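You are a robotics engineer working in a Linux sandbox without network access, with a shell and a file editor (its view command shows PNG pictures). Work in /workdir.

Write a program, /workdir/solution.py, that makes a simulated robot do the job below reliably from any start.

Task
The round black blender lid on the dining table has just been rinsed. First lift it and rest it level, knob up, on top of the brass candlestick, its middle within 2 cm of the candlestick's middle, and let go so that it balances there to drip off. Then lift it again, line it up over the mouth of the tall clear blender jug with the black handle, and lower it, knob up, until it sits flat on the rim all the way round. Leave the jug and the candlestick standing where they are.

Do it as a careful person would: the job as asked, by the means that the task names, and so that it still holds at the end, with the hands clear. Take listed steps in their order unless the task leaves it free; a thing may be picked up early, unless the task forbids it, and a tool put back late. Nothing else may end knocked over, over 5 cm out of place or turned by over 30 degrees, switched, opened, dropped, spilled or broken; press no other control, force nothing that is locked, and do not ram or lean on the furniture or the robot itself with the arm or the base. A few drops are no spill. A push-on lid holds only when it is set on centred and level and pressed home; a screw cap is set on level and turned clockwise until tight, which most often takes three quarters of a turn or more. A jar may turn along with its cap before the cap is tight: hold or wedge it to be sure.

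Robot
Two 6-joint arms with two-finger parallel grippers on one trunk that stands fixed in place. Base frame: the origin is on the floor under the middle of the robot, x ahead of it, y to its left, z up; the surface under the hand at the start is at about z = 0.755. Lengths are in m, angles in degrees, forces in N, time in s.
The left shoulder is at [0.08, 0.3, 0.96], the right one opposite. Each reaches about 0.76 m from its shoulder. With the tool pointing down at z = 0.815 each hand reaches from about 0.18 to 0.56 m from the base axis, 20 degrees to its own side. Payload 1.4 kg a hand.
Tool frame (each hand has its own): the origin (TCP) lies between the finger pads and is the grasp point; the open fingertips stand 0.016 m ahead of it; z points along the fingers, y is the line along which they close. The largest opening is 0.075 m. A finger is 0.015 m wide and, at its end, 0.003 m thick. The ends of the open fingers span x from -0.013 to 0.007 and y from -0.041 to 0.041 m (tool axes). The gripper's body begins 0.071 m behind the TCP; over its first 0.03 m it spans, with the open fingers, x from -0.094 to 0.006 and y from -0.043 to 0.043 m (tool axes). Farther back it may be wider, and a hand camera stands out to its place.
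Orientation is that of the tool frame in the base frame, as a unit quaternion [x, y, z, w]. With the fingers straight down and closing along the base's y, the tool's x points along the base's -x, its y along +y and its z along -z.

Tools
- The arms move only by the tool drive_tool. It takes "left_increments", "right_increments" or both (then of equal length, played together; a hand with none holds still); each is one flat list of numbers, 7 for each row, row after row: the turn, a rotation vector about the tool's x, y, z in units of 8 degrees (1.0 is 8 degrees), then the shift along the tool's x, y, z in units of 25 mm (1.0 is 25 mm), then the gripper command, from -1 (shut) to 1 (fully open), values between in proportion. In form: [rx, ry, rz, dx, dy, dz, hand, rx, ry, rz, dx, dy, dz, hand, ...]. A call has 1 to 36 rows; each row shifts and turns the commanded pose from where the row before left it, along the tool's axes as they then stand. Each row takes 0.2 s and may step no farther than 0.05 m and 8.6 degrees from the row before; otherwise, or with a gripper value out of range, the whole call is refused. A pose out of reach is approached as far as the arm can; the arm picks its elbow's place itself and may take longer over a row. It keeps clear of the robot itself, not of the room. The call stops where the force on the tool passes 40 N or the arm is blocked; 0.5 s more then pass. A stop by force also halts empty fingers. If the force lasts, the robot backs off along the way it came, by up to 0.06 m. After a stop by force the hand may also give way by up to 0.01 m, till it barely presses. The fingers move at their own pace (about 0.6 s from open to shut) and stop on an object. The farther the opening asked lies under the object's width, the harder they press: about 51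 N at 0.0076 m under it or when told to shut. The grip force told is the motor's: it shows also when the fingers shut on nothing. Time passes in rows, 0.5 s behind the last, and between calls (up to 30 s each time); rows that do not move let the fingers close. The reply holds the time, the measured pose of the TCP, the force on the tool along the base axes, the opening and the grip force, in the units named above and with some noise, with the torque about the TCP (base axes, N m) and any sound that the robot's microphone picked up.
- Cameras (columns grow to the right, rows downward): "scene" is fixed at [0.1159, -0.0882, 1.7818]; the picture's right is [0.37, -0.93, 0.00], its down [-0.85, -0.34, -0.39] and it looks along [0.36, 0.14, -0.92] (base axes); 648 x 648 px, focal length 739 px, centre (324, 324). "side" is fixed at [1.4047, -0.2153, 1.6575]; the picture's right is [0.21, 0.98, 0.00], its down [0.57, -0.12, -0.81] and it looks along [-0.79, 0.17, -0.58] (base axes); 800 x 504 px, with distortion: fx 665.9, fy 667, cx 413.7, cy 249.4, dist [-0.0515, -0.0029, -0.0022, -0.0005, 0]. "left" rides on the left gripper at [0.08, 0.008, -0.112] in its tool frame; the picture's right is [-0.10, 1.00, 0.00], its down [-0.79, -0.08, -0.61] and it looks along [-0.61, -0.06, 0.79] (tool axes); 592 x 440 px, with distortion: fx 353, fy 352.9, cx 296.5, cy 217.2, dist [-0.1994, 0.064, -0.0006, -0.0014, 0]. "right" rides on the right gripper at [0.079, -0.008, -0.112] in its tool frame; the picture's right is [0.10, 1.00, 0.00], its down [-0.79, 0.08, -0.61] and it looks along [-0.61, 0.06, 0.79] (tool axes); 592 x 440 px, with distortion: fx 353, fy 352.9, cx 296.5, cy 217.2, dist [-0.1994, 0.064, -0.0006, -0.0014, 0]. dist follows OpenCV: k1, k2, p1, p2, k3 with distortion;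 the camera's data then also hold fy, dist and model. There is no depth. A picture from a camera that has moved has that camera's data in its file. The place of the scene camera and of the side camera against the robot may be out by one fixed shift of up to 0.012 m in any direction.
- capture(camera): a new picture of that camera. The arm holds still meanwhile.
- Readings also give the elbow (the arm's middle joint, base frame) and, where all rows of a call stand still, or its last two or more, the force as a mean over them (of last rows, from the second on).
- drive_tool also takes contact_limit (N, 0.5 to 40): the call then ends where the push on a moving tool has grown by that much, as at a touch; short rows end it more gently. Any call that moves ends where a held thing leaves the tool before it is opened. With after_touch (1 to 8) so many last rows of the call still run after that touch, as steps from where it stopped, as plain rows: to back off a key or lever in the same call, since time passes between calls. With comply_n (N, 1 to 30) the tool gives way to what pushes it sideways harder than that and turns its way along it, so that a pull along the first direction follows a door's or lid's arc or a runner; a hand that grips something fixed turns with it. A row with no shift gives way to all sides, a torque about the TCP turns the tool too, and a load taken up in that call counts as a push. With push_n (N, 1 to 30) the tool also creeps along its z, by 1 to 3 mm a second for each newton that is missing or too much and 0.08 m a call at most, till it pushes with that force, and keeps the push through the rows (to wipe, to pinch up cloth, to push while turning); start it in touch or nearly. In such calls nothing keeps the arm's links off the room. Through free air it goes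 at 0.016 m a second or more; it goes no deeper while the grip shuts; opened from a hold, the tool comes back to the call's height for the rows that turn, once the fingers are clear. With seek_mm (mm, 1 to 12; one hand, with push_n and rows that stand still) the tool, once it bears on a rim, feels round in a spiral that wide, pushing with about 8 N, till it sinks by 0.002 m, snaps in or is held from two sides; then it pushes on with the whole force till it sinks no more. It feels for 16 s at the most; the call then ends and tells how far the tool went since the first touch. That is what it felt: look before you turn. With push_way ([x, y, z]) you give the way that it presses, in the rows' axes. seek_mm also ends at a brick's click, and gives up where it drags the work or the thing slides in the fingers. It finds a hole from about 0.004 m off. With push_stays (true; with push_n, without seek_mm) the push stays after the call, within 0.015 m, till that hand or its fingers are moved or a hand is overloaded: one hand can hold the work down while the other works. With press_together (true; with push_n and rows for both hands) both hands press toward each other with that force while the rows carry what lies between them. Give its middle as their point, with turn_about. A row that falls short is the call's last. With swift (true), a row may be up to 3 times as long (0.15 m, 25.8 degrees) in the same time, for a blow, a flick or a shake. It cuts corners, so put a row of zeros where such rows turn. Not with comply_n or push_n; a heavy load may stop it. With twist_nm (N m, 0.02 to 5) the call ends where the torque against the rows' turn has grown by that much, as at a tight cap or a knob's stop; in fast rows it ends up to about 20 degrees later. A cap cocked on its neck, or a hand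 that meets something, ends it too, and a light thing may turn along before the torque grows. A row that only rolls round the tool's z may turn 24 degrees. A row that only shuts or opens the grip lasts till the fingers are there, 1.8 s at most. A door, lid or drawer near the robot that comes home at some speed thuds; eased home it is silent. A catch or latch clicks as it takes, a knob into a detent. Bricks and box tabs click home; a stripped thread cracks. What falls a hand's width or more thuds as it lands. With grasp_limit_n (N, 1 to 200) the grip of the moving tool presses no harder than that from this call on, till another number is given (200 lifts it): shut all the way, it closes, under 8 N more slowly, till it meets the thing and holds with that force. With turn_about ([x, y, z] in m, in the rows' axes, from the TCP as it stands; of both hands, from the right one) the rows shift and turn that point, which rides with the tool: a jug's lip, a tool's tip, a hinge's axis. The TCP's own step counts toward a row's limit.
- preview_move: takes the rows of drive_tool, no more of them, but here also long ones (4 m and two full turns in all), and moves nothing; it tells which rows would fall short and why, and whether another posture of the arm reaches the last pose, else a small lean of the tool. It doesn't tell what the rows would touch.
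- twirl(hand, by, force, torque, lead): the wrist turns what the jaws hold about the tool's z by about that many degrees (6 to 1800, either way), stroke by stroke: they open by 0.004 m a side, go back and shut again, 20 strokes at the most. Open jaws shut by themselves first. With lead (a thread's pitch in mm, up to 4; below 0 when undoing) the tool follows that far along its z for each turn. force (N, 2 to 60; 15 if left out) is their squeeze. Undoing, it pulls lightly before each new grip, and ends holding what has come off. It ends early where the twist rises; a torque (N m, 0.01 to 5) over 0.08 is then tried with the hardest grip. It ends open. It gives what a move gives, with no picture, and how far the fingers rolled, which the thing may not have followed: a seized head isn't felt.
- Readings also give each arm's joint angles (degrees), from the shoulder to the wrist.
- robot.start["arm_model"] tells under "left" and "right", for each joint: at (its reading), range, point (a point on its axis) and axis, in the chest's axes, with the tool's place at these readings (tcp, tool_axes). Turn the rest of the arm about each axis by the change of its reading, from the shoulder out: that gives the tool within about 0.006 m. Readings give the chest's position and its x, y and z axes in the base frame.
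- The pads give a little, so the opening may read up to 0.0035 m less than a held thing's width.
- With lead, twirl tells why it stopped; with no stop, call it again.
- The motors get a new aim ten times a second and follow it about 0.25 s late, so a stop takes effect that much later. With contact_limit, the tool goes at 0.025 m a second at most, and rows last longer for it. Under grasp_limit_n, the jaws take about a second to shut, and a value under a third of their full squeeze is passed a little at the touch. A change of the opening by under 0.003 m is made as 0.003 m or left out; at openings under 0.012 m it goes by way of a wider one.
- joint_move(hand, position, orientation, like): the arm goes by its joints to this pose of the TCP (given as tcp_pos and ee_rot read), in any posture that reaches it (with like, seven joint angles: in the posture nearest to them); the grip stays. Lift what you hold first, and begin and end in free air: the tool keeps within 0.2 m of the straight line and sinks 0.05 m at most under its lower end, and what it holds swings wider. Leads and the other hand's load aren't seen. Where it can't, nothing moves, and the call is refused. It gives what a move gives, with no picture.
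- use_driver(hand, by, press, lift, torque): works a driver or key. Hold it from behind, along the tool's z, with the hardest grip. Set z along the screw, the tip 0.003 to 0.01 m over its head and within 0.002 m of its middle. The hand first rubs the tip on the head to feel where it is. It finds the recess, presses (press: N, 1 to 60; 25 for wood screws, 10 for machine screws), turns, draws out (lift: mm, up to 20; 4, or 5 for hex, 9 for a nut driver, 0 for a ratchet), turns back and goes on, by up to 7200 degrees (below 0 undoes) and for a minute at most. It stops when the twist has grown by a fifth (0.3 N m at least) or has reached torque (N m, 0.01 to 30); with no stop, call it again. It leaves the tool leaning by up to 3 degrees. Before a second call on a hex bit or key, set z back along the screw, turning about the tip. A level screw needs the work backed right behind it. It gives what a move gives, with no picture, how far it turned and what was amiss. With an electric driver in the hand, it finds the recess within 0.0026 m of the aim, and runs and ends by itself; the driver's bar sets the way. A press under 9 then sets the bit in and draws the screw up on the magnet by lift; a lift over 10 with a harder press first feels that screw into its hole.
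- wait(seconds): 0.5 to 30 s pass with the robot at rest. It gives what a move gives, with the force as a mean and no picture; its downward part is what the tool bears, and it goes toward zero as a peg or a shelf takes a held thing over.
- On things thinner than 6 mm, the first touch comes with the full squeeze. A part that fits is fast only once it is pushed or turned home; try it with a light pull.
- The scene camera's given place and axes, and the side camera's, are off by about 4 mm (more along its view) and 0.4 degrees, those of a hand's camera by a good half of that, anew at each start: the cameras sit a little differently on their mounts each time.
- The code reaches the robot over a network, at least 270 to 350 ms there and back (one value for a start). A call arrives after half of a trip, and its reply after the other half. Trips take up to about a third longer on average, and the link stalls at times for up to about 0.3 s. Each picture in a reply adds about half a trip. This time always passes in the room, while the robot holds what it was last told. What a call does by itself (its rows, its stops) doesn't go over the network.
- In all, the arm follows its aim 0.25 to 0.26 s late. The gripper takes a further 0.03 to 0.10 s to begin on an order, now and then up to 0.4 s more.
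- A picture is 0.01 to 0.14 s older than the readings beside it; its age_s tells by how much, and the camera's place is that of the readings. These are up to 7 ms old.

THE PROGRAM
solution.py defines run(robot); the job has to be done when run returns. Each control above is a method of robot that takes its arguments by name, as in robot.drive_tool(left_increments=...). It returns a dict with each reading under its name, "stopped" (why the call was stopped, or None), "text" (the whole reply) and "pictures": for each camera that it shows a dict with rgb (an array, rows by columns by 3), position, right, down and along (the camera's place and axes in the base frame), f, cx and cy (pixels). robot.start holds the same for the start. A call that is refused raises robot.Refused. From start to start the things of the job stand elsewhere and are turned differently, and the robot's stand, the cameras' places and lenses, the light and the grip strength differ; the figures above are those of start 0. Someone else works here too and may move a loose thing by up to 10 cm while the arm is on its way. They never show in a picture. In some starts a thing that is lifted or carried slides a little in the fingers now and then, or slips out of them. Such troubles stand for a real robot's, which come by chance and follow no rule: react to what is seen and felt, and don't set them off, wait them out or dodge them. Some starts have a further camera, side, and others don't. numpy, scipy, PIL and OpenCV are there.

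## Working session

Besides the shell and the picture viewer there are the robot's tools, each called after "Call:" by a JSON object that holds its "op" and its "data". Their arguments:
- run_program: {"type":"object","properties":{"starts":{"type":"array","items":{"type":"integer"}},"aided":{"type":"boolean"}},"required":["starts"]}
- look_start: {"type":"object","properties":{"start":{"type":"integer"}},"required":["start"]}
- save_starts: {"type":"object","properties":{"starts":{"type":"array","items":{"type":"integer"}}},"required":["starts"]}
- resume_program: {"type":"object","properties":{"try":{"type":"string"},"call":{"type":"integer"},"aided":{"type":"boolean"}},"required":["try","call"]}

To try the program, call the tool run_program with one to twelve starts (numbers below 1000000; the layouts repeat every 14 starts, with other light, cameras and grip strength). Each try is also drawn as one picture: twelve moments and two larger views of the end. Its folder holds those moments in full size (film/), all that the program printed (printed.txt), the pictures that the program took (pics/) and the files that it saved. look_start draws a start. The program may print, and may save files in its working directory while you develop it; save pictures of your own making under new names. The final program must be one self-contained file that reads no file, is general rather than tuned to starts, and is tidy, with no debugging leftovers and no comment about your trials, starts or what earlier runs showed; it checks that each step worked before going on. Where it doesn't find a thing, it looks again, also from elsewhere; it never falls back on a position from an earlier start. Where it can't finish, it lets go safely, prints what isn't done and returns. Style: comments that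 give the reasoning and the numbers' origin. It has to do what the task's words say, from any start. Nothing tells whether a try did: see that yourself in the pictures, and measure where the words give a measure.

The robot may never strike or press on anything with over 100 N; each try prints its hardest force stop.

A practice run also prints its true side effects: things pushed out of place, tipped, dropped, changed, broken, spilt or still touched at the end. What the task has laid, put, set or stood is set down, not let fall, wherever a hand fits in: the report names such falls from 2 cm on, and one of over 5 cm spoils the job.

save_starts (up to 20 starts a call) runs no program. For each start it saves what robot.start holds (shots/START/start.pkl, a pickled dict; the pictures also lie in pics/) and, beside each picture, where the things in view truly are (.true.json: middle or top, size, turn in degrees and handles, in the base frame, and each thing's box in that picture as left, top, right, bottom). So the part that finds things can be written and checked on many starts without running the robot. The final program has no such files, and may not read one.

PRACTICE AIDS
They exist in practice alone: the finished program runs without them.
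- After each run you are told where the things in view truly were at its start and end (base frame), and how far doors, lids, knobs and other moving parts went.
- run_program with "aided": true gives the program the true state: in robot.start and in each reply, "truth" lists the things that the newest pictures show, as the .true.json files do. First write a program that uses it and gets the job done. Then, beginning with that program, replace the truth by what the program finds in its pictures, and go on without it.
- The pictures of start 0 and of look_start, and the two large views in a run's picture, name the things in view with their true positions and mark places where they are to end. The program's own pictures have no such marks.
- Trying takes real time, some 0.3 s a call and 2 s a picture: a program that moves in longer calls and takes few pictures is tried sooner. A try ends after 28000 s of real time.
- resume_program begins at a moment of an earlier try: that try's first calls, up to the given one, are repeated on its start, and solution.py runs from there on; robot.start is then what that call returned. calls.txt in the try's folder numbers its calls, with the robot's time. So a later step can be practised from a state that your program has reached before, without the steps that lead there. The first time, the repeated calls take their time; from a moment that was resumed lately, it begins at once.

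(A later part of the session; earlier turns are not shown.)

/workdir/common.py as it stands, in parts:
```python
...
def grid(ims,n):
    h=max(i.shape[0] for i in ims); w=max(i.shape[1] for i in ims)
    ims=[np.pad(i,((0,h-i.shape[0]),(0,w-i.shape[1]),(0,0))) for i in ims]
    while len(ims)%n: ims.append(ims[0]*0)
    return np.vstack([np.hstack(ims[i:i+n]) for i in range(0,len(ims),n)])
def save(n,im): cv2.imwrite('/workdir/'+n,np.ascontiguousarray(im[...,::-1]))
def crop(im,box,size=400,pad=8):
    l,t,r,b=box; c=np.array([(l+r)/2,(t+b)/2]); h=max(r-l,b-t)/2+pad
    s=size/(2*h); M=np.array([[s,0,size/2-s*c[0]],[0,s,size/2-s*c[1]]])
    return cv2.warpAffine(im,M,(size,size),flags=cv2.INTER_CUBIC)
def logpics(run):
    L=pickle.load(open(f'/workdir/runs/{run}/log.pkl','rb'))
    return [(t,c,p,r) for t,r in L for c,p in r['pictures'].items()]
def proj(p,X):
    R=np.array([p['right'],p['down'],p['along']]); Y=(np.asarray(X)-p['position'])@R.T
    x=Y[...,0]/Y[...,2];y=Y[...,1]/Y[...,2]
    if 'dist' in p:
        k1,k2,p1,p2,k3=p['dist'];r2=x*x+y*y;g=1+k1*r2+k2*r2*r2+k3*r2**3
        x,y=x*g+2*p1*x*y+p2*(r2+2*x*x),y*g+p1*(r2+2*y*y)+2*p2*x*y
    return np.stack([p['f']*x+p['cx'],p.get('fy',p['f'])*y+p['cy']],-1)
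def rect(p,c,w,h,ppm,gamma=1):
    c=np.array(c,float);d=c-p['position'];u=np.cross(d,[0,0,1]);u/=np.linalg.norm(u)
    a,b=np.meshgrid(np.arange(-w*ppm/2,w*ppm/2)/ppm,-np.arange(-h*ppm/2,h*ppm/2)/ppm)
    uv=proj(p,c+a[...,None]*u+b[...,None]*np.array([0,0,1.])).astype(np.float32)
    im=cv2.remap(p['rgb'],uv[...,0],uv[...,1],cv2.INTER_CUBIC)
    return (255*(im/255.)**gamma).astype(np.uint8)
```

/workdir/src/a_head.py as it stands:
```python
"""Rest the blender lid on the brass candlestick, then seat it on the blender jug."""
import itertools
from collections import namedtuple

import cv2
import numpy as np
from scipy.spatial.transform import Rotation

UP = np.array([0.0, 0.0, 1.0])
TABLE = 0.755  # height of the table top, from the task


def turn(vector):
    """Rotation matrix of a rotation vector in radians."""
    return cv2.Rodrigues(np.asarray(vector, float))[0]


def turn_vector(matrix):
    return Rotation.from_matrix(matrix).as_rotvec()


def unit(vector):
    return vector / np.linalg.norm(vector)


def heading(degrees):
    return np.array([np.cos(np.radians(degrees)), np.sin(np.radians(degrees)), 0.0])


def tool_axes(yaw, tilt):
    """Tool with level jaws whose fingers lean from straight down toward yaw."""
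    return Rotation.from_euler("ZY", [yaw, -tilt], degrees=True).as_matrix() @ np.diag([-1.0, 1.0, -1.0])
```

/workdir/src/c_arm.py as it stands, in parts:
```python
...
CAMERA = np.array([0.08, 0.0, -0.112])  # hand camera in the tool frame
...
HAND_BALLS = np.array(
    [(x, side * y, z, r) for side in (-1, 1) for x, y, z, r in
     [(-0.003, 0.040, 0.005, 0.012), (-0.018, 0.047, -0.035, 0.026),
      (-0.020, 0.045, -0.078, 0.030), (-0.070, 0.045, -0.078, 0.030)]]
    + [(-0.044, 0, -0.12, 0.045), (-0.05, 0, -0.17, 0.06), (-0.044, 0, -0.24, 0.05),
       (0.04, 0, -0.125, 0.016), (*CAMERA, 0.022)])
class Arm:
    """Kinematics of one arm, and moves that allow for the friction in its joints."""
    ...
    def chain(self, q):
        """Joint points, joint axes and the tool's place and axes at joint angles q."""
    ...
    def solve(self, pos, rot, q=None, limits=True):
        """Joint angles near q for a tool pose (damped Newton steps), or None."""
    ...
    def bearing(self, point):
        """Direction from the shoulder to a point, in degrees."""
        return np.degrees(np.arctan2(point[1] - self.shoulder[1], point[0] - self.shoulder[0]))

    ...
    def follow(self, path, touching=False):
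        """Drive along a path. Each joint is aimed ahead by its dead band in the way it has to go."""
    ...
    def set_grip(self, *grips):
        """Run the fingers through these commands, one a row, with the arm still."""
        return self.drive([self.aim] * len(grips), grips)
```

View /workdir/m0.png

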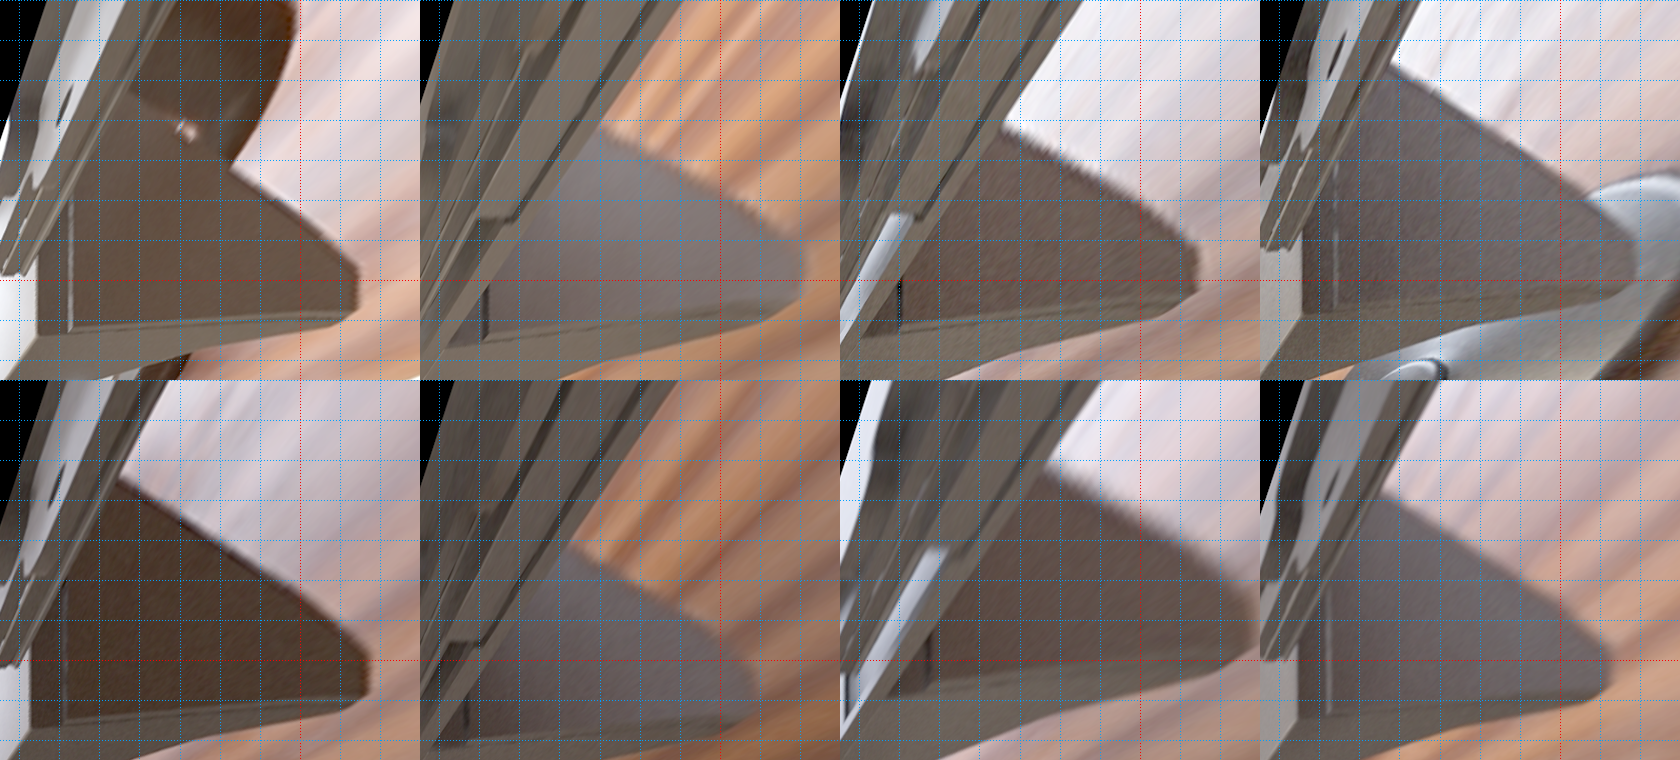

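```bash
cd /workdir; cat > src/d_plan.py <<'E'

# ---------------------------------------------------------------- planning

class GiveUp(Exception):
    """The job cannot be carried on."""


MARGIN = 0.035  # kept from everything: covers the scene camera's error plus the arm's lag
# Balls that cover the held lid, relative to the TCP.
LID_BALLS = np.array([(*(0.055 * heading(a) - 0.027 * UP), 0.018) for a in range(0, 360, 30)]
                     + [(0, 0, -0.027, 0.018)])


def gaps(arm, q, posts, other, loaded):
    """Distances from the arm to each upright cylinder (x, y, radius, top), the table, the trunk and the other arm."""
    balls = arm.balls(q)
    trunk = (balls[:len(HAND_BALLS), 0] - balls[:len(HAND_BALLS), 3]).min() - 0.12  # the trunk ends at x = 0.12
    if loaded:
        balls = np.vstack([balls, LID_BALLS + [*arm.chain(q)[2], 0]])
    centres, radii = balls[:, :3], balls[:, 3]
    beside = np.linalg.norm(centres[:, None, :2] - posts[:, :2], axis=2) - posts[:, 2]
    above = centres[:, 2:] - posts[:, 3]
    to_posts = np.hypot(np.maximum(beside, 0), np.maximum(above, 0)) - radii[:, None]
    to_other = np.linalg.norm(centres[:, None] - other[:, :3], axis=2) - radii[:, None] - other[:, 3]
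    return np.r_[to_posts.min(axis=0), (centres[:, 2] - radii).min() - TABLE, trunk, to_other.min()]


def find_route(arm, pos, rot, posts, other, loaded=False):
    """The shortest clear path to a pose, straight or by one via point; None if there is none."""
    goal = arm.solve(pos, rot, arm.q)
    if goal is None:
        return None

    def clearance(q):
        return gaps(arm, q, posts, other, loaded)

    def radial(point):
        return turn(UP * np.radians(arm.bearing(point)))

    def length(via):
        return np.linalg.norm(via - arm.pos) + np.linalg.norm(via - pos)

    def via_pose(via):
        # The tool turns with the arm's bearing, so a lid that is level at both ends stays level.
        first, last = radial(arm.pos).T @ arm.rot, radial(pos).T @ rot
        share = np.linalg.norm(via - arm.pos) / length(via)
        return via, radial(via) @ turn(share * turn_vector(last @ first.T)) @ first

    top = max(arm.pos[2], pos[2])
    vias = itertools.product([arm.pos[0], pos[0], *np.arange(0.24, 0.60, 0.02)],
                             np.linspace(arm.pos[1], pos[1], 7), [top, top + 0.07, top + 0.14, top + 0.21])
    vias = sorted(map(np.array, vias), key=length)
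    for margin in (MARGIN, MARGIN / 2):
        # Where an end of the path is itself nearer to a thing, the path may come as near.
        need = np.minimum(margin, np.minimum(clearance(arm.q), clearance(goal)) - 0.004)
        for poses in itertools.chain([[]], ([via_pose(via)] for via in vias)):
            if poses:
                q = arm.solve(*poses[0], goal)
                if q is None or (clearance(q) < need).any():
                    continue
            path = arm.path(poses + [(pos, rot)])
            if path and all((clearance(q) >= need).all() for q in path):
                return path
    return None


def viewpoints(watcher, aim, distances, tilts, holder, posts, other):
    """Poses from which a free hand's camera sees the point aim just past its fingertips, best first."""
    ray = unit(np.array([0, 0, 0.016]) - CAMERA)
    found = []
    for distance, tilt, swing in itertools.product(distances, tilts, range(-80, 81, 10)):
        yaw = watcher.bearing(aim) + swing
        rot = tool_axes(yaw, tilt)
        pos = aim - rot @ (distance * ray + CAMERA)
        q = watcher.solve(pos, rot, watcher.q)
        if q is None or gaps(watcher, q, posts, other, False).min() < MARGIN:
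            continue
        # Looking across the holding arm keeps its gripper out of the way; a bent wrist and a far camera cost.
        across = abs((yaw - holder.bearing(aim) + 180) % 360 - 180)
        cost = max(0, 85 - across) + 0.3 * abs(swing) + 300 * distance + 0.3 * abs(tilt - tilts[0])
        found.append((cost, pos, rot))
    return [(pos, rot) for _, pos, rot in sorted(found, key=lambda entry: entry[0])]

E
cat > src/dev_log.py <<'E'

import pickle
np.set_printoptions(precision=4, suppress=True, linewidth=200)
class Logged:
    """Development only: records every call."""
    def __init__(s, robot):
        s._r = robot; s.start = robot.start; s.Refused = robot.Refused; s.tag = ''
        s.log = [('start', robot.start)]; s.state = {k: v for k, v in robot.start.items() if k not in ('pictures', 'truth')}
        s.truth = {}; s.lines = []; s._tr(robot.start)
    def _tr(s, r):
        for o in r.get('truth') or []: s.truth[o['name']] = o
    def __getattr__(s, name):
        def call(**kw):
            r = getattr(s._r, name)(**kw)
            if 'left_tcp_pos' in r: s.state = {k: v for k, v in r.items() if k not in ('pictures', 'truth')}
            s._tr(r)
            s.log.append((name + ' ' + s.tag, {**r, 'state': s.state, 'known': dict(s.truth), 'kw': kw}))
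            if r.get('stopped'): s.say('STOP', r['stopped'])
            if 'heard' in r.get('text', '') or 'sound' in r.get('text', ''): s.say('SOUND', [l for l in r['text'].split('\n') if 'heard' in l or 'sound' in l])
            return r
        return call
    def say(s, *a): s.lines.append('%d %.0fs ' % (len(s.log) - 1, s.state['time_s']) + ' '.join(map(str, a)))
    def dump(s):
        open('lines.txt', 'w').write('\n'.join(s.lines) + '\n'); pickle.dump(s.log, open('log.pkl', 'wb'))
E
cat > src/aided_task.py <<'E'
def run(robot):
    R=Logged(robot)
    try: Job(R).run()
    except GiveUp as e: print('GIVEUP',e)
    finally: R.dump()
class Job:
    def __init__(s,R):
        s.R=R; s.arms={h:Arm(R,h) for h in ('left','right')}
    def cap(s,c,tag): s.R.tag=tag; s.R.capture(camera=c); s.R.tag=''
    def lid(s): c=np.array(s.R.truth['blender lid']['centre']); return c-0.0195*UP
    def stick(s): c=np.array(s.R.truth['brass candlestick']['centre']); c[2]=0.84; return c
    def jug(s):
        J=s.R.truth['blender jug']; c=np.array(J['centre'])-0.027*heading(J['yaw']); c[2]=0.96; return c
    def posts(s,lid):
        j=s.jug(); h=j+0.098*heading(s.R.truth['blender jug']['yaw'])
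        P=[(*j[:2],0.068,0.96),(*h[:2],0.025,0.94),(*s.stick()[:2],0.036,0.84)]
        if lid: P.append((*s.lid()[:2],0.074,s.lid()[2]+0.039))
        return np.array(P)
    def other(s,a): return s.arms['left' if a.hand=='right' else 'right']
    def travel(s,a,pos,rot,loaded=False,lid=True):
        o=s.other(a); path=find_route(a,pos,rot,s.posts(lid and not loaded),o.balls(o.q),loaded)
        if path is None: raise GiveUp('no route')
        st=a.follow(path); s.rep(a,'travel',pos,rot); return st
    def step(s,a,pos,rot,touching=False,tag='step'):
        path=a.path([(pos,rot)],0.012)
        if path is None: raise GiveUp('no reach')
        st=a.follow(path,touching); s.rep(a,tag,pos,rot); return st
    def rep(s,a,tag,pos,rot):
        s.R.say(tag,a.hand,'err',((a.pos-pos)*1000).round(1),np.degrees(turn_vector(a.rot@rot.T)).round(1),'lid',s.lid().round(3),s.R.truth['blender lid']['tilt'],'w',a.width)
    def rest(s,a):
        p=np.array([0.27,0.45*np.sign(a.shoulder[1]),0.98]); s.travel(a,p,tool_axes(a.bearing(p),30))
    def tilt(s,a,pts):
        for t in range(38,80,2):
            if all(a.solve(p+0.012*heading(a.bearing(p)),tool_axes(a.bearing(p),t)) is not None for p in pts): return t
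        raise GiveUp('tilt')
    def grasp(s,a,t):
        L=s.lid(); y=a.bearing(L); th=np.radians(t)
        return L+(0.039-0.014+0.016*np.cos(th)+0.005*np.sin(th))*UP-0.006*heading(y),tool_axes(y,t),heading(y)
    def pick(s,a,t):
        for k in range(4):
            G,rot,fw=s.grasp(a,t)
            s.travel(a,G-0.09*fw+(0.03+0.09*np.tan(np.radians(max(0,55-t))))*UP,rot); s.cap(a.hand,'pre')
            if np.linalg.norm(s.grasp(a,t)[0]-G)>0.008: s.cap('scene','moved'); continue
            s.step(a,G+0.03*UP,rot); s.cap(a.hand,'over')
            if np.linalg.norm(s.grasp(a,t)[0]-G)>0.008: s.step(a,G+0.07*UP-0.03*fw,rot); s.cap('scene','moved'); continue
            s.step(a,G+0.010*UP,rot); s.cap(a.hand,'near')
            s.step(a,G,rot,True); s.cap(a.hand,'down')
            a.set_grip(0.6,0.4,0.2,-1,-1); s.cap(a.hand,'closed')
            s.step(a,a.pos+0.03*UP,a.rot,tag='lift'); s.cap(a.hand,'lifted')
            if a.width>0.03: return True
            a.set_grip(1,1); s.R.say('LOST')
        return False
    def place(s,a,t,T,name):
        y=a.bearing(T()); rot=turn(UP*np.radians(y-a.bearing(a.pos)))@a.rot; fw=heading(y)
        off=turn(UP*np.radians(y-a.bearing(a.pos)))@(a.pos-s.lid())
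        st=s.travel(a,T()+0.03*UP+off,rot,True)
        if a.width<0.03 or st: s.R.say('LOST'); s.cap('scene','lost'); s.cap(a.hand,'lost'); a.set_grip(1,1); return False
        w=s.other(a); mine=np.vstack([a.balls(a.q),LID_BALLS+[*a.pos,0]])
        aim=T().copy()
        if name=='stick': aim[2]=0.895; V=viewpoints(w,aim,(0.30,0.34,0.38),(45,35),a,s.posts(False),mine)
        else: aim[2]=0.93; V=viewpoints(w,aim,(0.36,0.40,0.44),(38,46,30),a,s.posts(False),mine)
        for pos,wr in V[:6]:
            path=find_route(w,pos,wr,s.posts(False),mine)
            if path: break
        else: raise GiveUp('no viewpoint %d'%len(V))
        w.follow(path); s.rep(w,'post %d'%len(V),pos,wr); s.R.say('post',pos,np.degrees(w.q).round())
        for c in (w.hand,'scene',a.hand): s.cap(c,name+' hover')
        for dz in (0.015,0.006):
            s.step(a,a.pos+T()+dz*UP-s.lid(),rot,tag='lower')
            if a.width<0.03: s.R.say('LOST'); s.cap('scene','lost'); a.set_grip(1,1); return False
        for c in (w.hand,'scene',a.hand): s.cap(c,name+' low')
        seat=0.012 if name=='jug' else 0
        s.step(a,a.pos+T()-(seat+0.003)*UP-s.lid(),rot,True,'seat')
        s.cap(w.hand,name+' seated')
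        a.set_grip(0.2,0.4,0.6,0.8,1,1); s.rep(a,'open',a.pos,a.rot)
        s.step(a,a.pos+0.025*UP-0.005*fw,rot,tag='leave'); s.step(a,a.pos+0.015*UP-0.10*fw,rot,tag='leave')
        for c in (w.hand,'scene',a.hand): s.cap(c,name+' left')
        return True
    def run(s):
        for a in s.arms.values(): s.rest(a)
        s.cap('scene','survey')
        for name,T,a,top in (('stick',s.stick,s.arms['right'],0.075),('jug',s.jug,s.arms['left'],0.075)):
            for k in range(3):
                t=s.tilt(a,[s.lid()+0.05*UP,T()+top*UP]); s.R.say('tilt',t)
                ok=s.pick(a,t) and s.place(a,t,T,name)
                s.rest(s.other(a)); s.rest(a); s.cap('scene','after '+name)
                if ok: break
                print('lost',name,s.R.truth['blender lid'])
                if s.R.truth['blender lid']['tilt']>10 or s.lid()[2]<0.7: return
E
cat src/a_head.py src/c_arm.py src/d_plan.py src/dev_log.py src/aided_task.py > solution.py; python3 -c "import solution"
```

```text
(no output)
```

Call:
{"op": "run_program", "data": {"starts": [0,3,4], "aided": true}}

```text
start 0: the program ran to its end; ended at 149 s after 101 calls; force stops 0; side effects: none; picture: runs/006_start0/film.png
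truly, at the start (base frame, m): blender lid middle [0.513, -0.194, 0.774], turned 35.0 degrees; brass candlestick middle [0.457, 0.251, 0.797], turned -169.0 degrees; blender jug middle [0.55, 0.035, 0.858], turned -66.0 degrees
truly, at the end (base frame, m): blender lid middle [0.541, 0.057, 0.967], turned 52.0 degrees; brass candlestick middle [0.457, 0.251, 0.797], turned -169.0 degrees; blender jug middle [0.55, 0.035, 0.858], turned -66.0 degrees
lost stick {'name': 'blender lid', 'centre': [0.506, -0.196, 0.774], 'size': [0.148, 0.144, 0.039], 'yaw': 27.0, 'tilt': 0, 'foot_top_z': [0.755, 0.794], 'handles': [[0.506, -0.196, 0.788]]}

start 3: the program ran to its end; ended at 102 s after 69 calls; force stops 0; side effects: none; picture: runs/006_start3/film.png
truly, at the start (base frame, m): blender lid middle [0.467, -0.222, 0.774], turned -90.0 degrees; brass candlestick middle [0.433, 0.054, 0.797], turned 163.0 degrees; blender jug middle [0.685, 0.022, 0.858], turned 93.0 degrees
truly, at the end (base frame, m): blender lid middle [0.689, -0.005, 0.967], turned -53.0 degrees; brass candlestick middle [0.433, 0.054, 0.797], turned 163.0 degrees; blender jug middle [0.684, 0.021, 0.858], turned 95.0 degrees

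start 4: the program ran to its end; ended at 103 s after 69 calls; force stops 0; side effects: none; picture: runs/006_start4/film.png
truly, at the start (base frame, m): blender lid middle [0.442, -0.171, 0.774], turned -95.0 degrees; brass candlestick middle [0.443, 0.198, 0.797], turned 118.0 degrees; blender jug middle [0.652, 0.066, 0.858], turned 88.0 degrees
truly, at the end (base frame, m): blender lid middle [0.652, 0.038, 0.967], turned -70.0 degrees; brass candlestick middle [0.443, 0.198, 0.797], turned 118.0 degrees; blender jug middle [0.652, 0.066, 0.858], turned 88.0 degrees
```

```bash
cd /workdir; cut -c1-140 runs/006_start0/lines.txt | sed 's/  */ /g' | head -48
```

```text
1 3s travel left err [-0.2 0.1 1.1] [-0.1 -0.1 -0. ] lid [ 0.513 -0.194 0.755] 0 w 0.075
2 6s travel right err [0.8 0. 0. ] [-0.1 0.1 -0.2] lid [ 0.513 -0.194 0.755] 0 w 0.075
3 6s tilt 56
4 10s travel right err [-1. -1.5 0.4] [-0.2 0.2 0.1] lid [ 0.513 -0.194 0.755] 0 w 0.075
6 13s step right err [1.8 0.4 1.7] [ 0.1 -0.4 0.1] lid [ 0.513 -0.194 0.755] 0 w 0.075
8 15s step right err [-3.3 0.1 -2.4] [-0.1 0.5 0.2] lid [ 0.513 -0.194 0.755] 0 w 0.075
10 16s step right err [1.3 0.4 0.2] [ 0.2 -0.2 -0.5] lid [ 0.513 -0.194 0.755] 0 w 0.075
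14 21s STOP stopped in row 3 (right hand): the held thing left the tool; the commanded pose is now the measured one
14 21s lift right err [2.9 0.4 0.5] [ 0.2 -0.5 -0.2] lid [ 0.51 -0.196 0.755] 0 w 0.0002
16 24s LOST
17 25s travel right err [ 0.9 -0.8 -0.9] [ 0.2 -0.2 -0.3] lid [ 0.51 -0.196 0.755] 0 w 0.0745
19 28s step right err [0.5 2.2 3.5] [ 0.5 -0.7 0.2] lid [ 0.51 -0.196 0.755] 0 w 0.0745
21 30s step right err [-1.7 -1.5 -1.8] [-0.5 0.5 -0.2] lid [ 0.51 -0.196 0.755] 0 w 0.0745
23 32s step right err [-2.3 -0.4 -2.7] [-0.2 0.8 -0.1] lid [ 0.51 -0.196 0.755] 0 w 0.0745
27 37s lift right err [-2.2 -1.1 -4.8] [-0.2 1.1 0.1] lid [ 0.507 -0.196 0.757] 1 w 0.0502
29 40s STOP stopped in row 1 (right hand): the held thing left the tool; the commanded pose is now the measured one
29 40s travel right err [ 48.1 -440.7 -108.6] [ 0.6 -0.8 -40.8] lid [ 0.506 -0.196 0.755] 0 w 0.0
29 40s LOST
33 44s travel left err [-0.8 -0.3 -0.7] [-0.1 0.3 0.1] lid [ 0.506 -0.196 0.755] 0 w 0.075
34 47s travel right err [ 3.1 -2.7 3.4] [-0.6 -0.7 0. ] lid [ 0.506 -0.196 0.755] 0 w 0.0746
35 47s tilt 56
36 51s travel right err [-0.1 0.4 0.8] [0.3 0.2 0. ] lid [ 0.506 -0.196 0.755] 0 w 0.0746
38 54s step right err [-0.9 2.1 2. ] [-0.1 -0.9 0.2] lid [ 0.506 -0.196 0.755] 0 w 0.0746
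40 56s step right err [-0.2 0.6 -1.1] [ 0.1 0.3 -0.1] lid [ 0.506 -0.196 0.755] 0 w 0.0746
42 58s step right err [-2.3 -1.6 -1.5] [-0.1 0.3 -0.1] lid [ 0.506 -0.196 0.755] 0 w 0.0746
46 63s lift right err [-4.5 -1.7 -7.4] [-0.3 1.3 0.1] lid [ 0.501 -0.198 0.777] 1 w 0.0497
48 69s travel right err [-0.1 -1.4 5.2] [0. 0. 0.1] lid [0.456 0.254 0.866] 2 w 0.0497
49 74s post 20 left err [-1.2 1.2 -1.5] [-0. 0.6 0.4] lid [0.456 0.254 0.866] 2 w 0.075
49 74s post [0.332 0.3453 0.9398] [-26. -15. 133. 38. 51. -54.]
53 76s lower right err [-2.7 -1.5 -9.7] [-0.8 0.5 0.1] lid [0.454 0.249 0.844] 4 w 0.0497
54 77s lower right err [1.4 2.4 7.9] [ 0.7 -0.3 -0.2] lid [0.459 0.254 0.856] 2 w 0.0497
58 80s seat right err [0.6 1.4 4. ] [ 0.5 -0.4 -0.1] lid [0.458 0.252 0.84 ] 2 w 0.0497
60 83s open right err [0. 0. 0.] [0. 0. 0.] lid [0.458 0.252 0.84 ] 0 w 0.0746
61 85s leave right err [ 2.5 1.6 -1.8] [ 0.7 -0.6 -0.1] lid [0.458 0.252 0.84 ] 0 w 0.0746
62 88s leave right err [0.7 0.2 2.3] [-0.1 0.1 0.2] lid [0.458 0.252 0.84 ] 0 w 0.0746
66 93s travel left err [ 2.9 -0.2 0.3] [ 0. -0.3 -0.2] lid [0.458 0.252 0.84 ] 0 w 0.075
67 98s travel right err [-0.8 -1.7 1.1] [-0.4 0.2 0.1] lid [0.458 0.252 0.84 ] 0 w 0.0746
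68 98s tilt 38
69 102s travel left err [-1.1 0.7 0.7] [-0.1 0.2 0.2] lid [0.458 0.252 0.84 ] 0 w 0.075
71 105s step left err [0.6 0.5 1.7] [-0. -0.4 -0.2] lid [0.458 0.252 0.84 ] 0 w 0.075
73 107s step left err [ 2. -1.2 3.9] [-0.2 -0.9 -0.2] lid [0.458 0.252 0.84 ] 1 w 0.075
75 109s step left err [ 8. -0.3 13. ] [-0.6 -2.8 0.3] lid [0.464 0.251 0.84 ] 4 w 0.075
79 114s lift left err [-4.9 1.4 -8.8] [0.1 1.7 0.4] lid [0.459 0.254 0.86 ] 4 w 0.0503
81 118s travel left err [ 0.8 -1.5 2.1] [-0.1 -0.2 -0.3] lid [0.542 0.066 0.991] 4 w 0.0503
82 123s post 52 right err [-0.7 -0. 2.3] [-0.1 -0.1 -0.3] lid [0.543 0.066 0.993] 3 w 0.0746
82 123s post [ 0.4264 -0.1132 1.0141] [ 22. 9. 91. 47. 70. -29.]
86 126s lower left err [-0.1 1.4 -6.6] [0.4 0.7 0.1] lid [0.537 0.062 0.966] 5 w 0.0503
87 127s lower left err [-0.7 0.4 1.3] [0.1 0.3 0. ] lid [0.539 0.06 0.968] 4 w 0.0503
```

Call:
{"op": "run_program", "data": {"starts": [1,2,5,6,7,8,9,10,11,12,13], "aided": true}}

```text
start 1: the program ran to its end; ended at 108 s after 72 calls; force stops 0; side effects: none; picture: runs/007_start1/film.png
truly, at the start (base frame, m): blender lid middle [0.459, -0.171, 0.774], turned 3.0 degrees; brass candlestick middle [0.379, 0.234, 0.797], turned -87.0 degrees; blender jug middle [0.514, 0.156, 0.858], turned 86.0 degrees; juice jug middle [0.797, 0.16, 0.82], turned 30.0 degrees
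truly, at the end (base frame, m): blender lid middle [0.513, 0.129, 0.967], turned 43.0 degrees; brass candlestick middle [0.379, 0.234, 0.797], turned -87.0 degrees; blender jug middle [0.514, 0.156, 0.858], turned 86.0 degrees

start 2: the program ran to its end; ended at 103 s after 69 calls; force stops 0; side effects: none; picture: runs/007_start2/film.png
truly, at the start (base frame, m): blender lid middle [0.592, -0.093, 0.774], turned 82.0 degrees; brass candlestick middle [0.419, 0.141, 0.797], turned 63.0 degrees; blender jug middle [0.608, 0.132, 0.858], turned 132.0 degrees
truly, at the end (base frame, m): blender lid middle [0.627, 0.112, 0.967], turned 118.0 degrees; brass candlestick middle [0.419, 0.141, 0.797], turned 63.0 degrees; blender jug middle [0.608, 0.131, 0.858], turned 132.0 degrees

start 5: the program ran to its end; ended at 99 s after 69 calls; force stops 0; side effects: none; picture: runs/007_start5/film.png
truly, at the start (base frame, m): blender lid middle [0.481, -0.209, 0.774], turned -156.0 degrees; brass candlestick middle [0.459, 0.068, 0.797], turned -148.0 degrees; blender jug middle [0.649, 0.016, 0.858], turned -51.0 degrees
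truly, at the end (base frame, m): blender lid middle [0.634, 0.037, 0.967], turned -117.0 degrees; brass candlestick middle [0.459, 0.068, 0.797], turned -148.0 degrees; blender jug middle [0.649, 0.016, 0.858], turned -51.0 degrees

start 6: the program ran to its end; ended at 107 s after 69 calls; force stops 0; side effects: none; picture: runs/007_start6/film.png
truly, at the start (base frame, m): blender lid middle [0.553, -0.204, 0.774], turned 74.0 degrees; brass candlestick middle [0.432, 0.133, 0.797], turned -113.0 degrees; blender jug middle [0.606, -0.002, 0.858], turned -8.0 degrees
truly, at the end (base frame, m): blender lid middle [0.582, 0.0, 0.967], turned 105.0 degrees; brass candlestick middle [0.432, 0.133, 0.797], turned -113.0 degrees; blender jug middle [0.606, -0.002, 0.858], turned -8.0 degrees

start 7: the program ran to its end; ended at 102 s after 69 calls; force stops 0; side effects: none; picture: runs/007_start7/film.png
truly, at the start (base frame, m): blender lid middle [0.606, -0.109, 0.774], turned -164.0 degrees; brass candlestick middle [0.415, -0.003, 0.797], turned 150.0 degrees; blender jug middle [0.611, 0.198, 0.858], turned 41.0 degrees
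truly, at the end (base frame, m): blender lid middle [0.59, 0.181, 0.967], turned -120.0 degrees; brass candlestick middle [0.415, -0.003, 0.797], turned 150.0 degrees; blender jug middle [0.611, 0.198, 0.858], turned 41.0 degrees

start 8: the program ran to its end; ended at 111 s after 75 calls; force stops 0; side effects: none; picture: runs/007_start8/film.png
truly, at the start (base frame, m): blender lid middle [0.526, -0.226, 0.774], turned -102.0 degrees; brass candlestick middle [0.393, 0.086, 0.797], turned 155.0 degrees; blender jug middle [0.598, 0.084, 0.858], turned 173.0 degrees; sparkling water jug middle [0.837, 0.21, 0.82], turned 30.0 degrees
truly, at the end (base frame, m): blender lid middle [0.626, 0.081, 0.967], turned -39.0 degrees; brass candlestick middle [0.393, 0.086, 0.797], turned 155.0 degrees; blender jug middle [0.598, 0.085, 0.858], turned 172.0 degrees

start 9: the program ran to its end; ended at 105 s after 69 calls; force stops 0; side effects: none; picture: runs/007_start9/film.png
truly, at the start (base frame, m): blender lid middle [0.497, -0.187, 0.774], turned 107.0 degrees; brass candlestick middle [0.459, 0.153, 0.797], turned 97.0 degrees; blender jug middle [0.66, 0.26, 0.858], turned 80.0 degrees
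truly, at the end (base frame, m): blender lid middle [0.657, 0.235, 0.967], turned 155.0 degrees; brass candlestick middle [0.459, 0.153, 0.797], turned 97.0 degrees; blender jug middle [0.66, 0.26, 0.858], turned 80.0 degrees

start 10: the program ran to its end; ended at 127 s after 91 calls; force stops 0; side effects: none; picture: runs/007_start10/film.png
truly, at the start (base frame, m): blender lid middle [0.583, -0.1, 0.774], turned -1.0 degrees; brass candlestick middle [0.485, 0.213, 0.797], turned 96.0 degrees; blender jug middle [0.667, 0.153, 0.858], turned 98.0 degrees
truly, at the end (base frame, m): blender lid middle [0.672, 0.125, 0.967], turned 18.0 degrees; brass candlestick middle [0.485, 0.213, 0.797], turned 96.0 degrees; blender jug middle [0.667, 0.153, 0.858], turned 98.0 degrees
lost stick {'name': 'blender lid', 'centre': [0.56, -0.062, 0.774], 'size': [0.148, 0.144, 0.039], 'yaw': 7.0, 'tilt': 0, 'foot_top_z': [0.755, 0.794], 'handles': [[0.56, -0.062, 0.788]]}

start 11: the program ran to its end; ended at 113 s after 72 calls; force stops 0; side effects: none; picture: runs/007_start11/film.png
truly, at the start (base frame, m): blender lid middle [0.506, -0.148, 0.774], turned -119.0 degrees; brass candlestick middle [0.368, 0.206, 0.797], turned 58.0 degrees; blender jug middle [0.566, 0.236, 0.858], turned 25.0 degrees
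truly, at the end (base frame, m): blender lid middle [0.544, 0.226, 0.967], turned -74.0 degrees; brass candlestick middle [0.368, 0.206, 0.797], turned 58.0 degrees; blender jug middle [0.566, 0.236, 0.858], turned 25.0 degrees

start 12: the program ran to its end; ended at 101 s after 69 calls; force stops 0; side effects: none; picture: runs/007_start12/film.png
truly, at the start (base frame, m): blender lid middle [0.617, -0.105, 0.774], turned 31.0 degrees; brass candlestick middle [0.438, 0.113, 0.797], turned -52.0 degrees; blender jug middle [0.632, 0.152, 0.858], turned 167.0 degrees
truly, at the end (base frame, m): blender lid middle [0.658, 0.147, 0.967], turned 74.0 degrees; brass candlestick middle [0.438, 0.113, 0.797], turned -52.0 degrees; blender jug middle [0.632, 0.152, 0.858], turned 167.0 degrees

start 13: the program ran to its end; ended at 104 s after 69 calls; force stops 0; side effects: none; picture: runs/007_start13/film.png
truly, at the start (base frame, m): blender lid middle [0.573, -0.15, 0.774], turned 86.0 degrees; brass candlestick middle [0.419, 0.21, 0.797], turned 16.0 degrees; blender jug middle [0.63, 0.2, 0.858], turned 29.0 degrees
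truly, at the end (base frame, m): blender lid middle [0.61, 0.187, 0.967], turned 126.0 degrees; brass candlestick middle [0.419, 0.21, 0.797], turned 16.0 degrees; blender jug middle [0.63, 0.2, 0.858], turned 29.0 degrees
```

```bash
cd /workdir; grep -hE 'STOP|SOUND|LOST' runs/00[67]_*/lines.txt | cut -c1-120; grep -hE ' (lower|lift) ' runs/00[67]_*/lines.txt | python3 -c "
import sys,re,numpy as np
D={}
for l in sys.stdin:
    k=l.split()[2]; v=[float(x) for x in re.search(r'\[(.*?)\]',l).group(1).split()]; D.setdefault(k,[]).append(v)
for k,v in D.items():
    v=np.array(v)
    if k=='lower': print('first',v[::2].mean(0).round(1),v[::2].std(0).round(1),'second',v[1::2].mean(0).round(1),v[1::2].std(0).round(1))
    else: print(k,v.mean(0).round(1),v.std(0).round(1))
"; python3 -c "
from common import *
ims=[]
for s in (1,7,9,12):
  for t,c,p,r in logpics(f'007_start{s}'):
    if (t,c) in [('capture stick hover','left'),('capture jug hover','right'),('capture jug hover','scene'),('capture jug left','right')]:
        im=p['rgb'][::-1,::-1] if c!='scene' else p['rgb']
        if c=='scene':
            u=proj(p,r['known']['blender lid']['centre']); im=crop(im,[u[0]-140,u[1]-140,u[0]+140,u[1]+140],356,0)
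        else: im=cv2.resize(im,(480,356),interpolation=cv2.INTER_AREA)
        ims.append(im)
save('m0.png',np.vstack([np.hstack(ims[i:i+4]) for i in range(0,16,4)]))
"
```

```text
14 21s STOP stopped in row 3 (right hand): the held thing left the tool; the commanded pose is now the measured one
16 24s LOST
29 40s STOP stopped in row 1 (right hand): the held thing left the tool; the commanded pose is now the measured one
29 40s LOST
16 23s STOP stopped in row 5 (right hand): the held thing left the tool; the commanded pose is now the measured one
16 23s LOST
lift [-3.4 -0.1 -8.1] [2.1 1.7 4.7]
first [-1.  -0.4 -6.3] [1.  1.2 5.9] second [ 0.2 -0.1  0.2] [0.9 0.9 2.9]
```

View /workdir/m0.png

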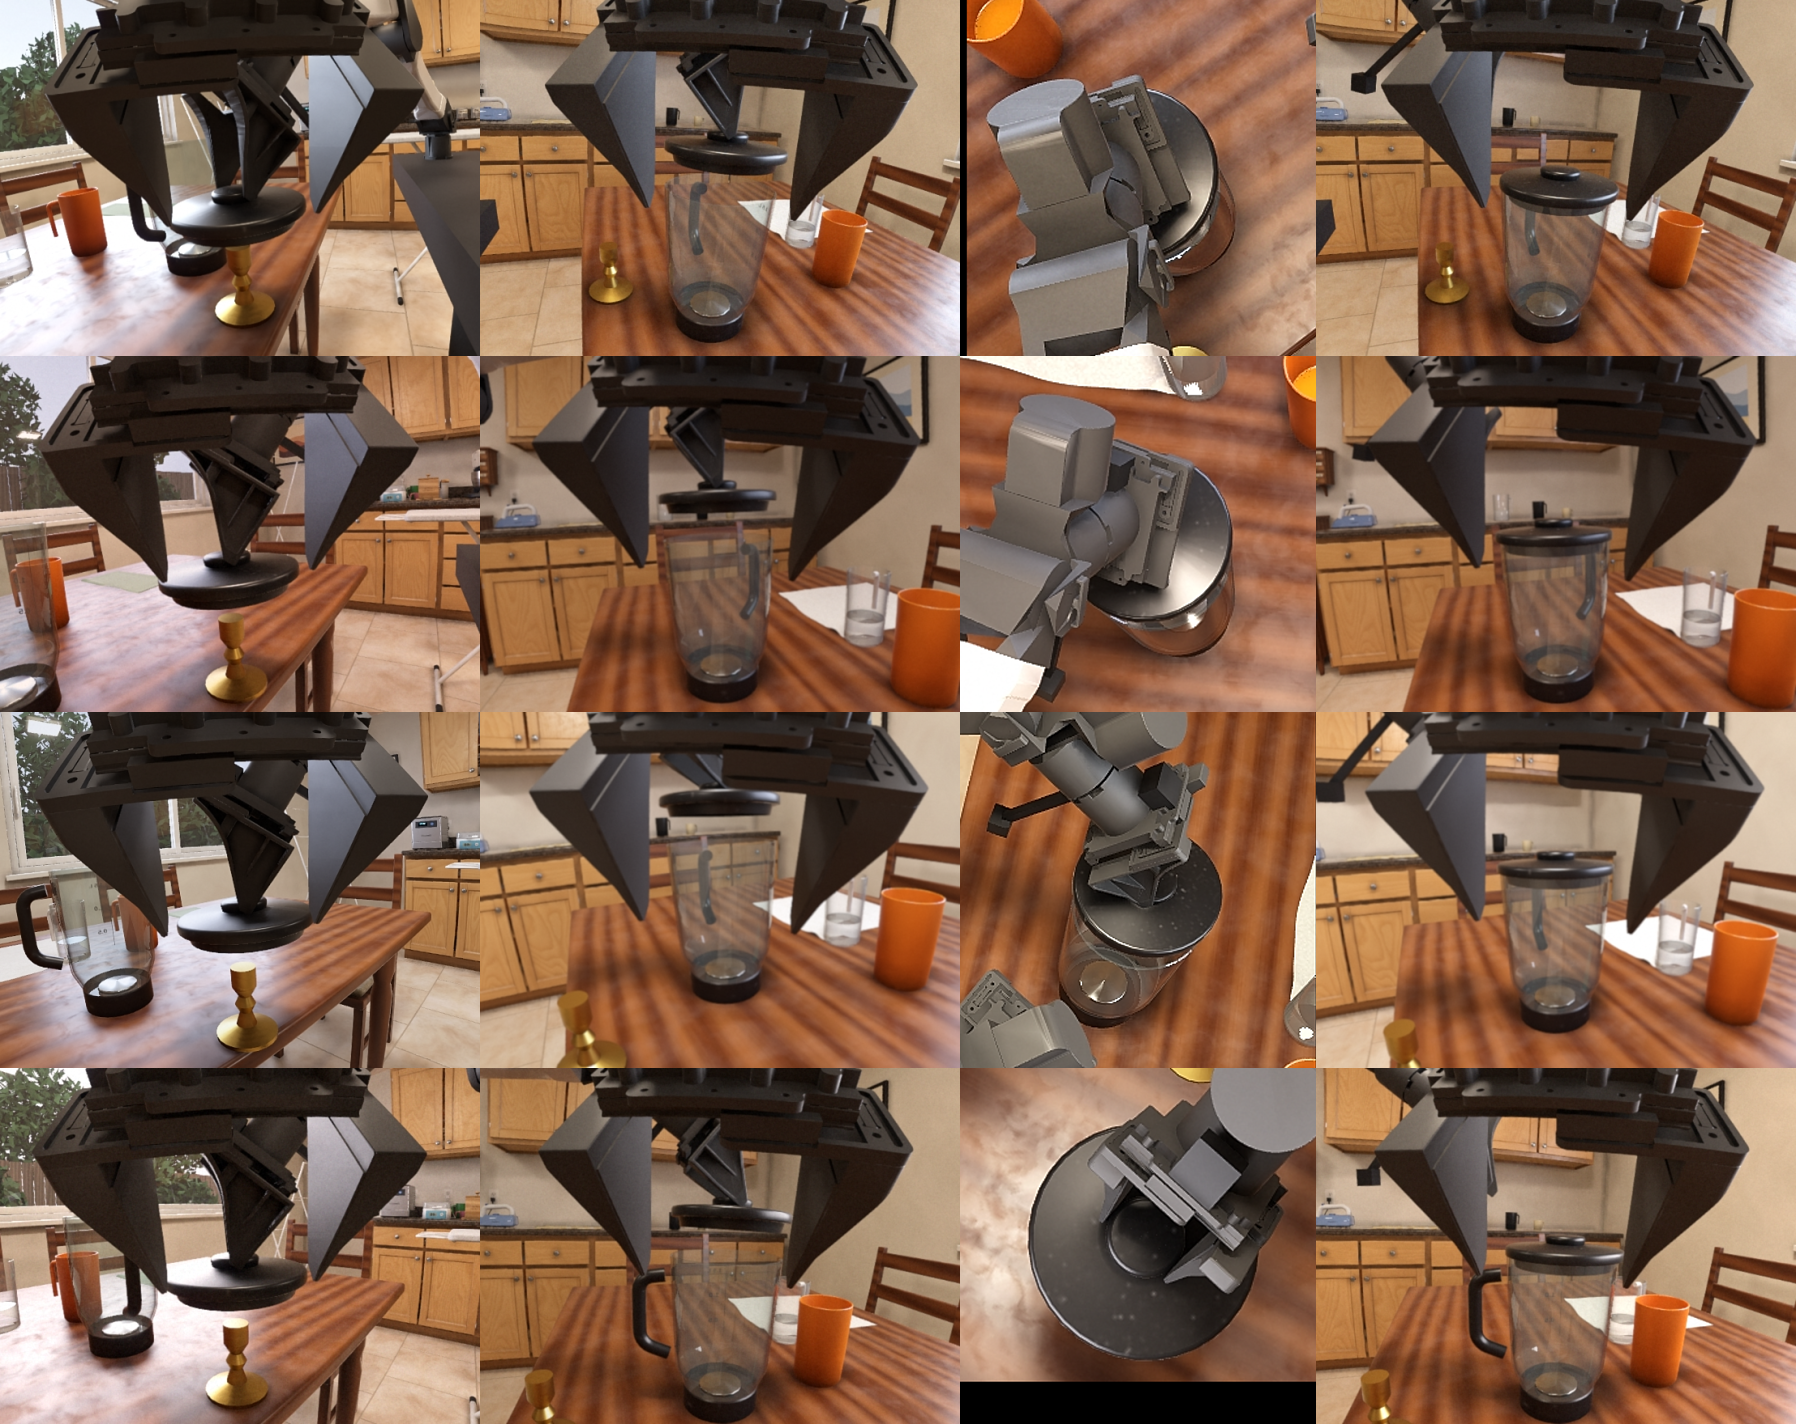

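```bash
cd /workdir; python3 -c "
from common import *
ims=[]
for s,tag in ((12,'capture jug hover'),(9,'capture stick hover'),(12,'capture stick hover')):
  for t,c,p,r in logpics(f'007_start{s}'):
    if t==tag and c==('right' if 'jug' in tag else 'left'):
        J=r['known']['blender jug']; a=np.radians(J['yaw']); c0=np.array(J['centre'])-0.027*np.array([np.cos(a),np.sin(a),0])
        im=rect(p,c0,0.22,0.28,2500,.7); im[::25,::3]=(0,160,255); im[::3,::25]=(0,160,255); ims.append(im)
save('m0.png',grid(ims,3))
"
```

```text
(no output)
```

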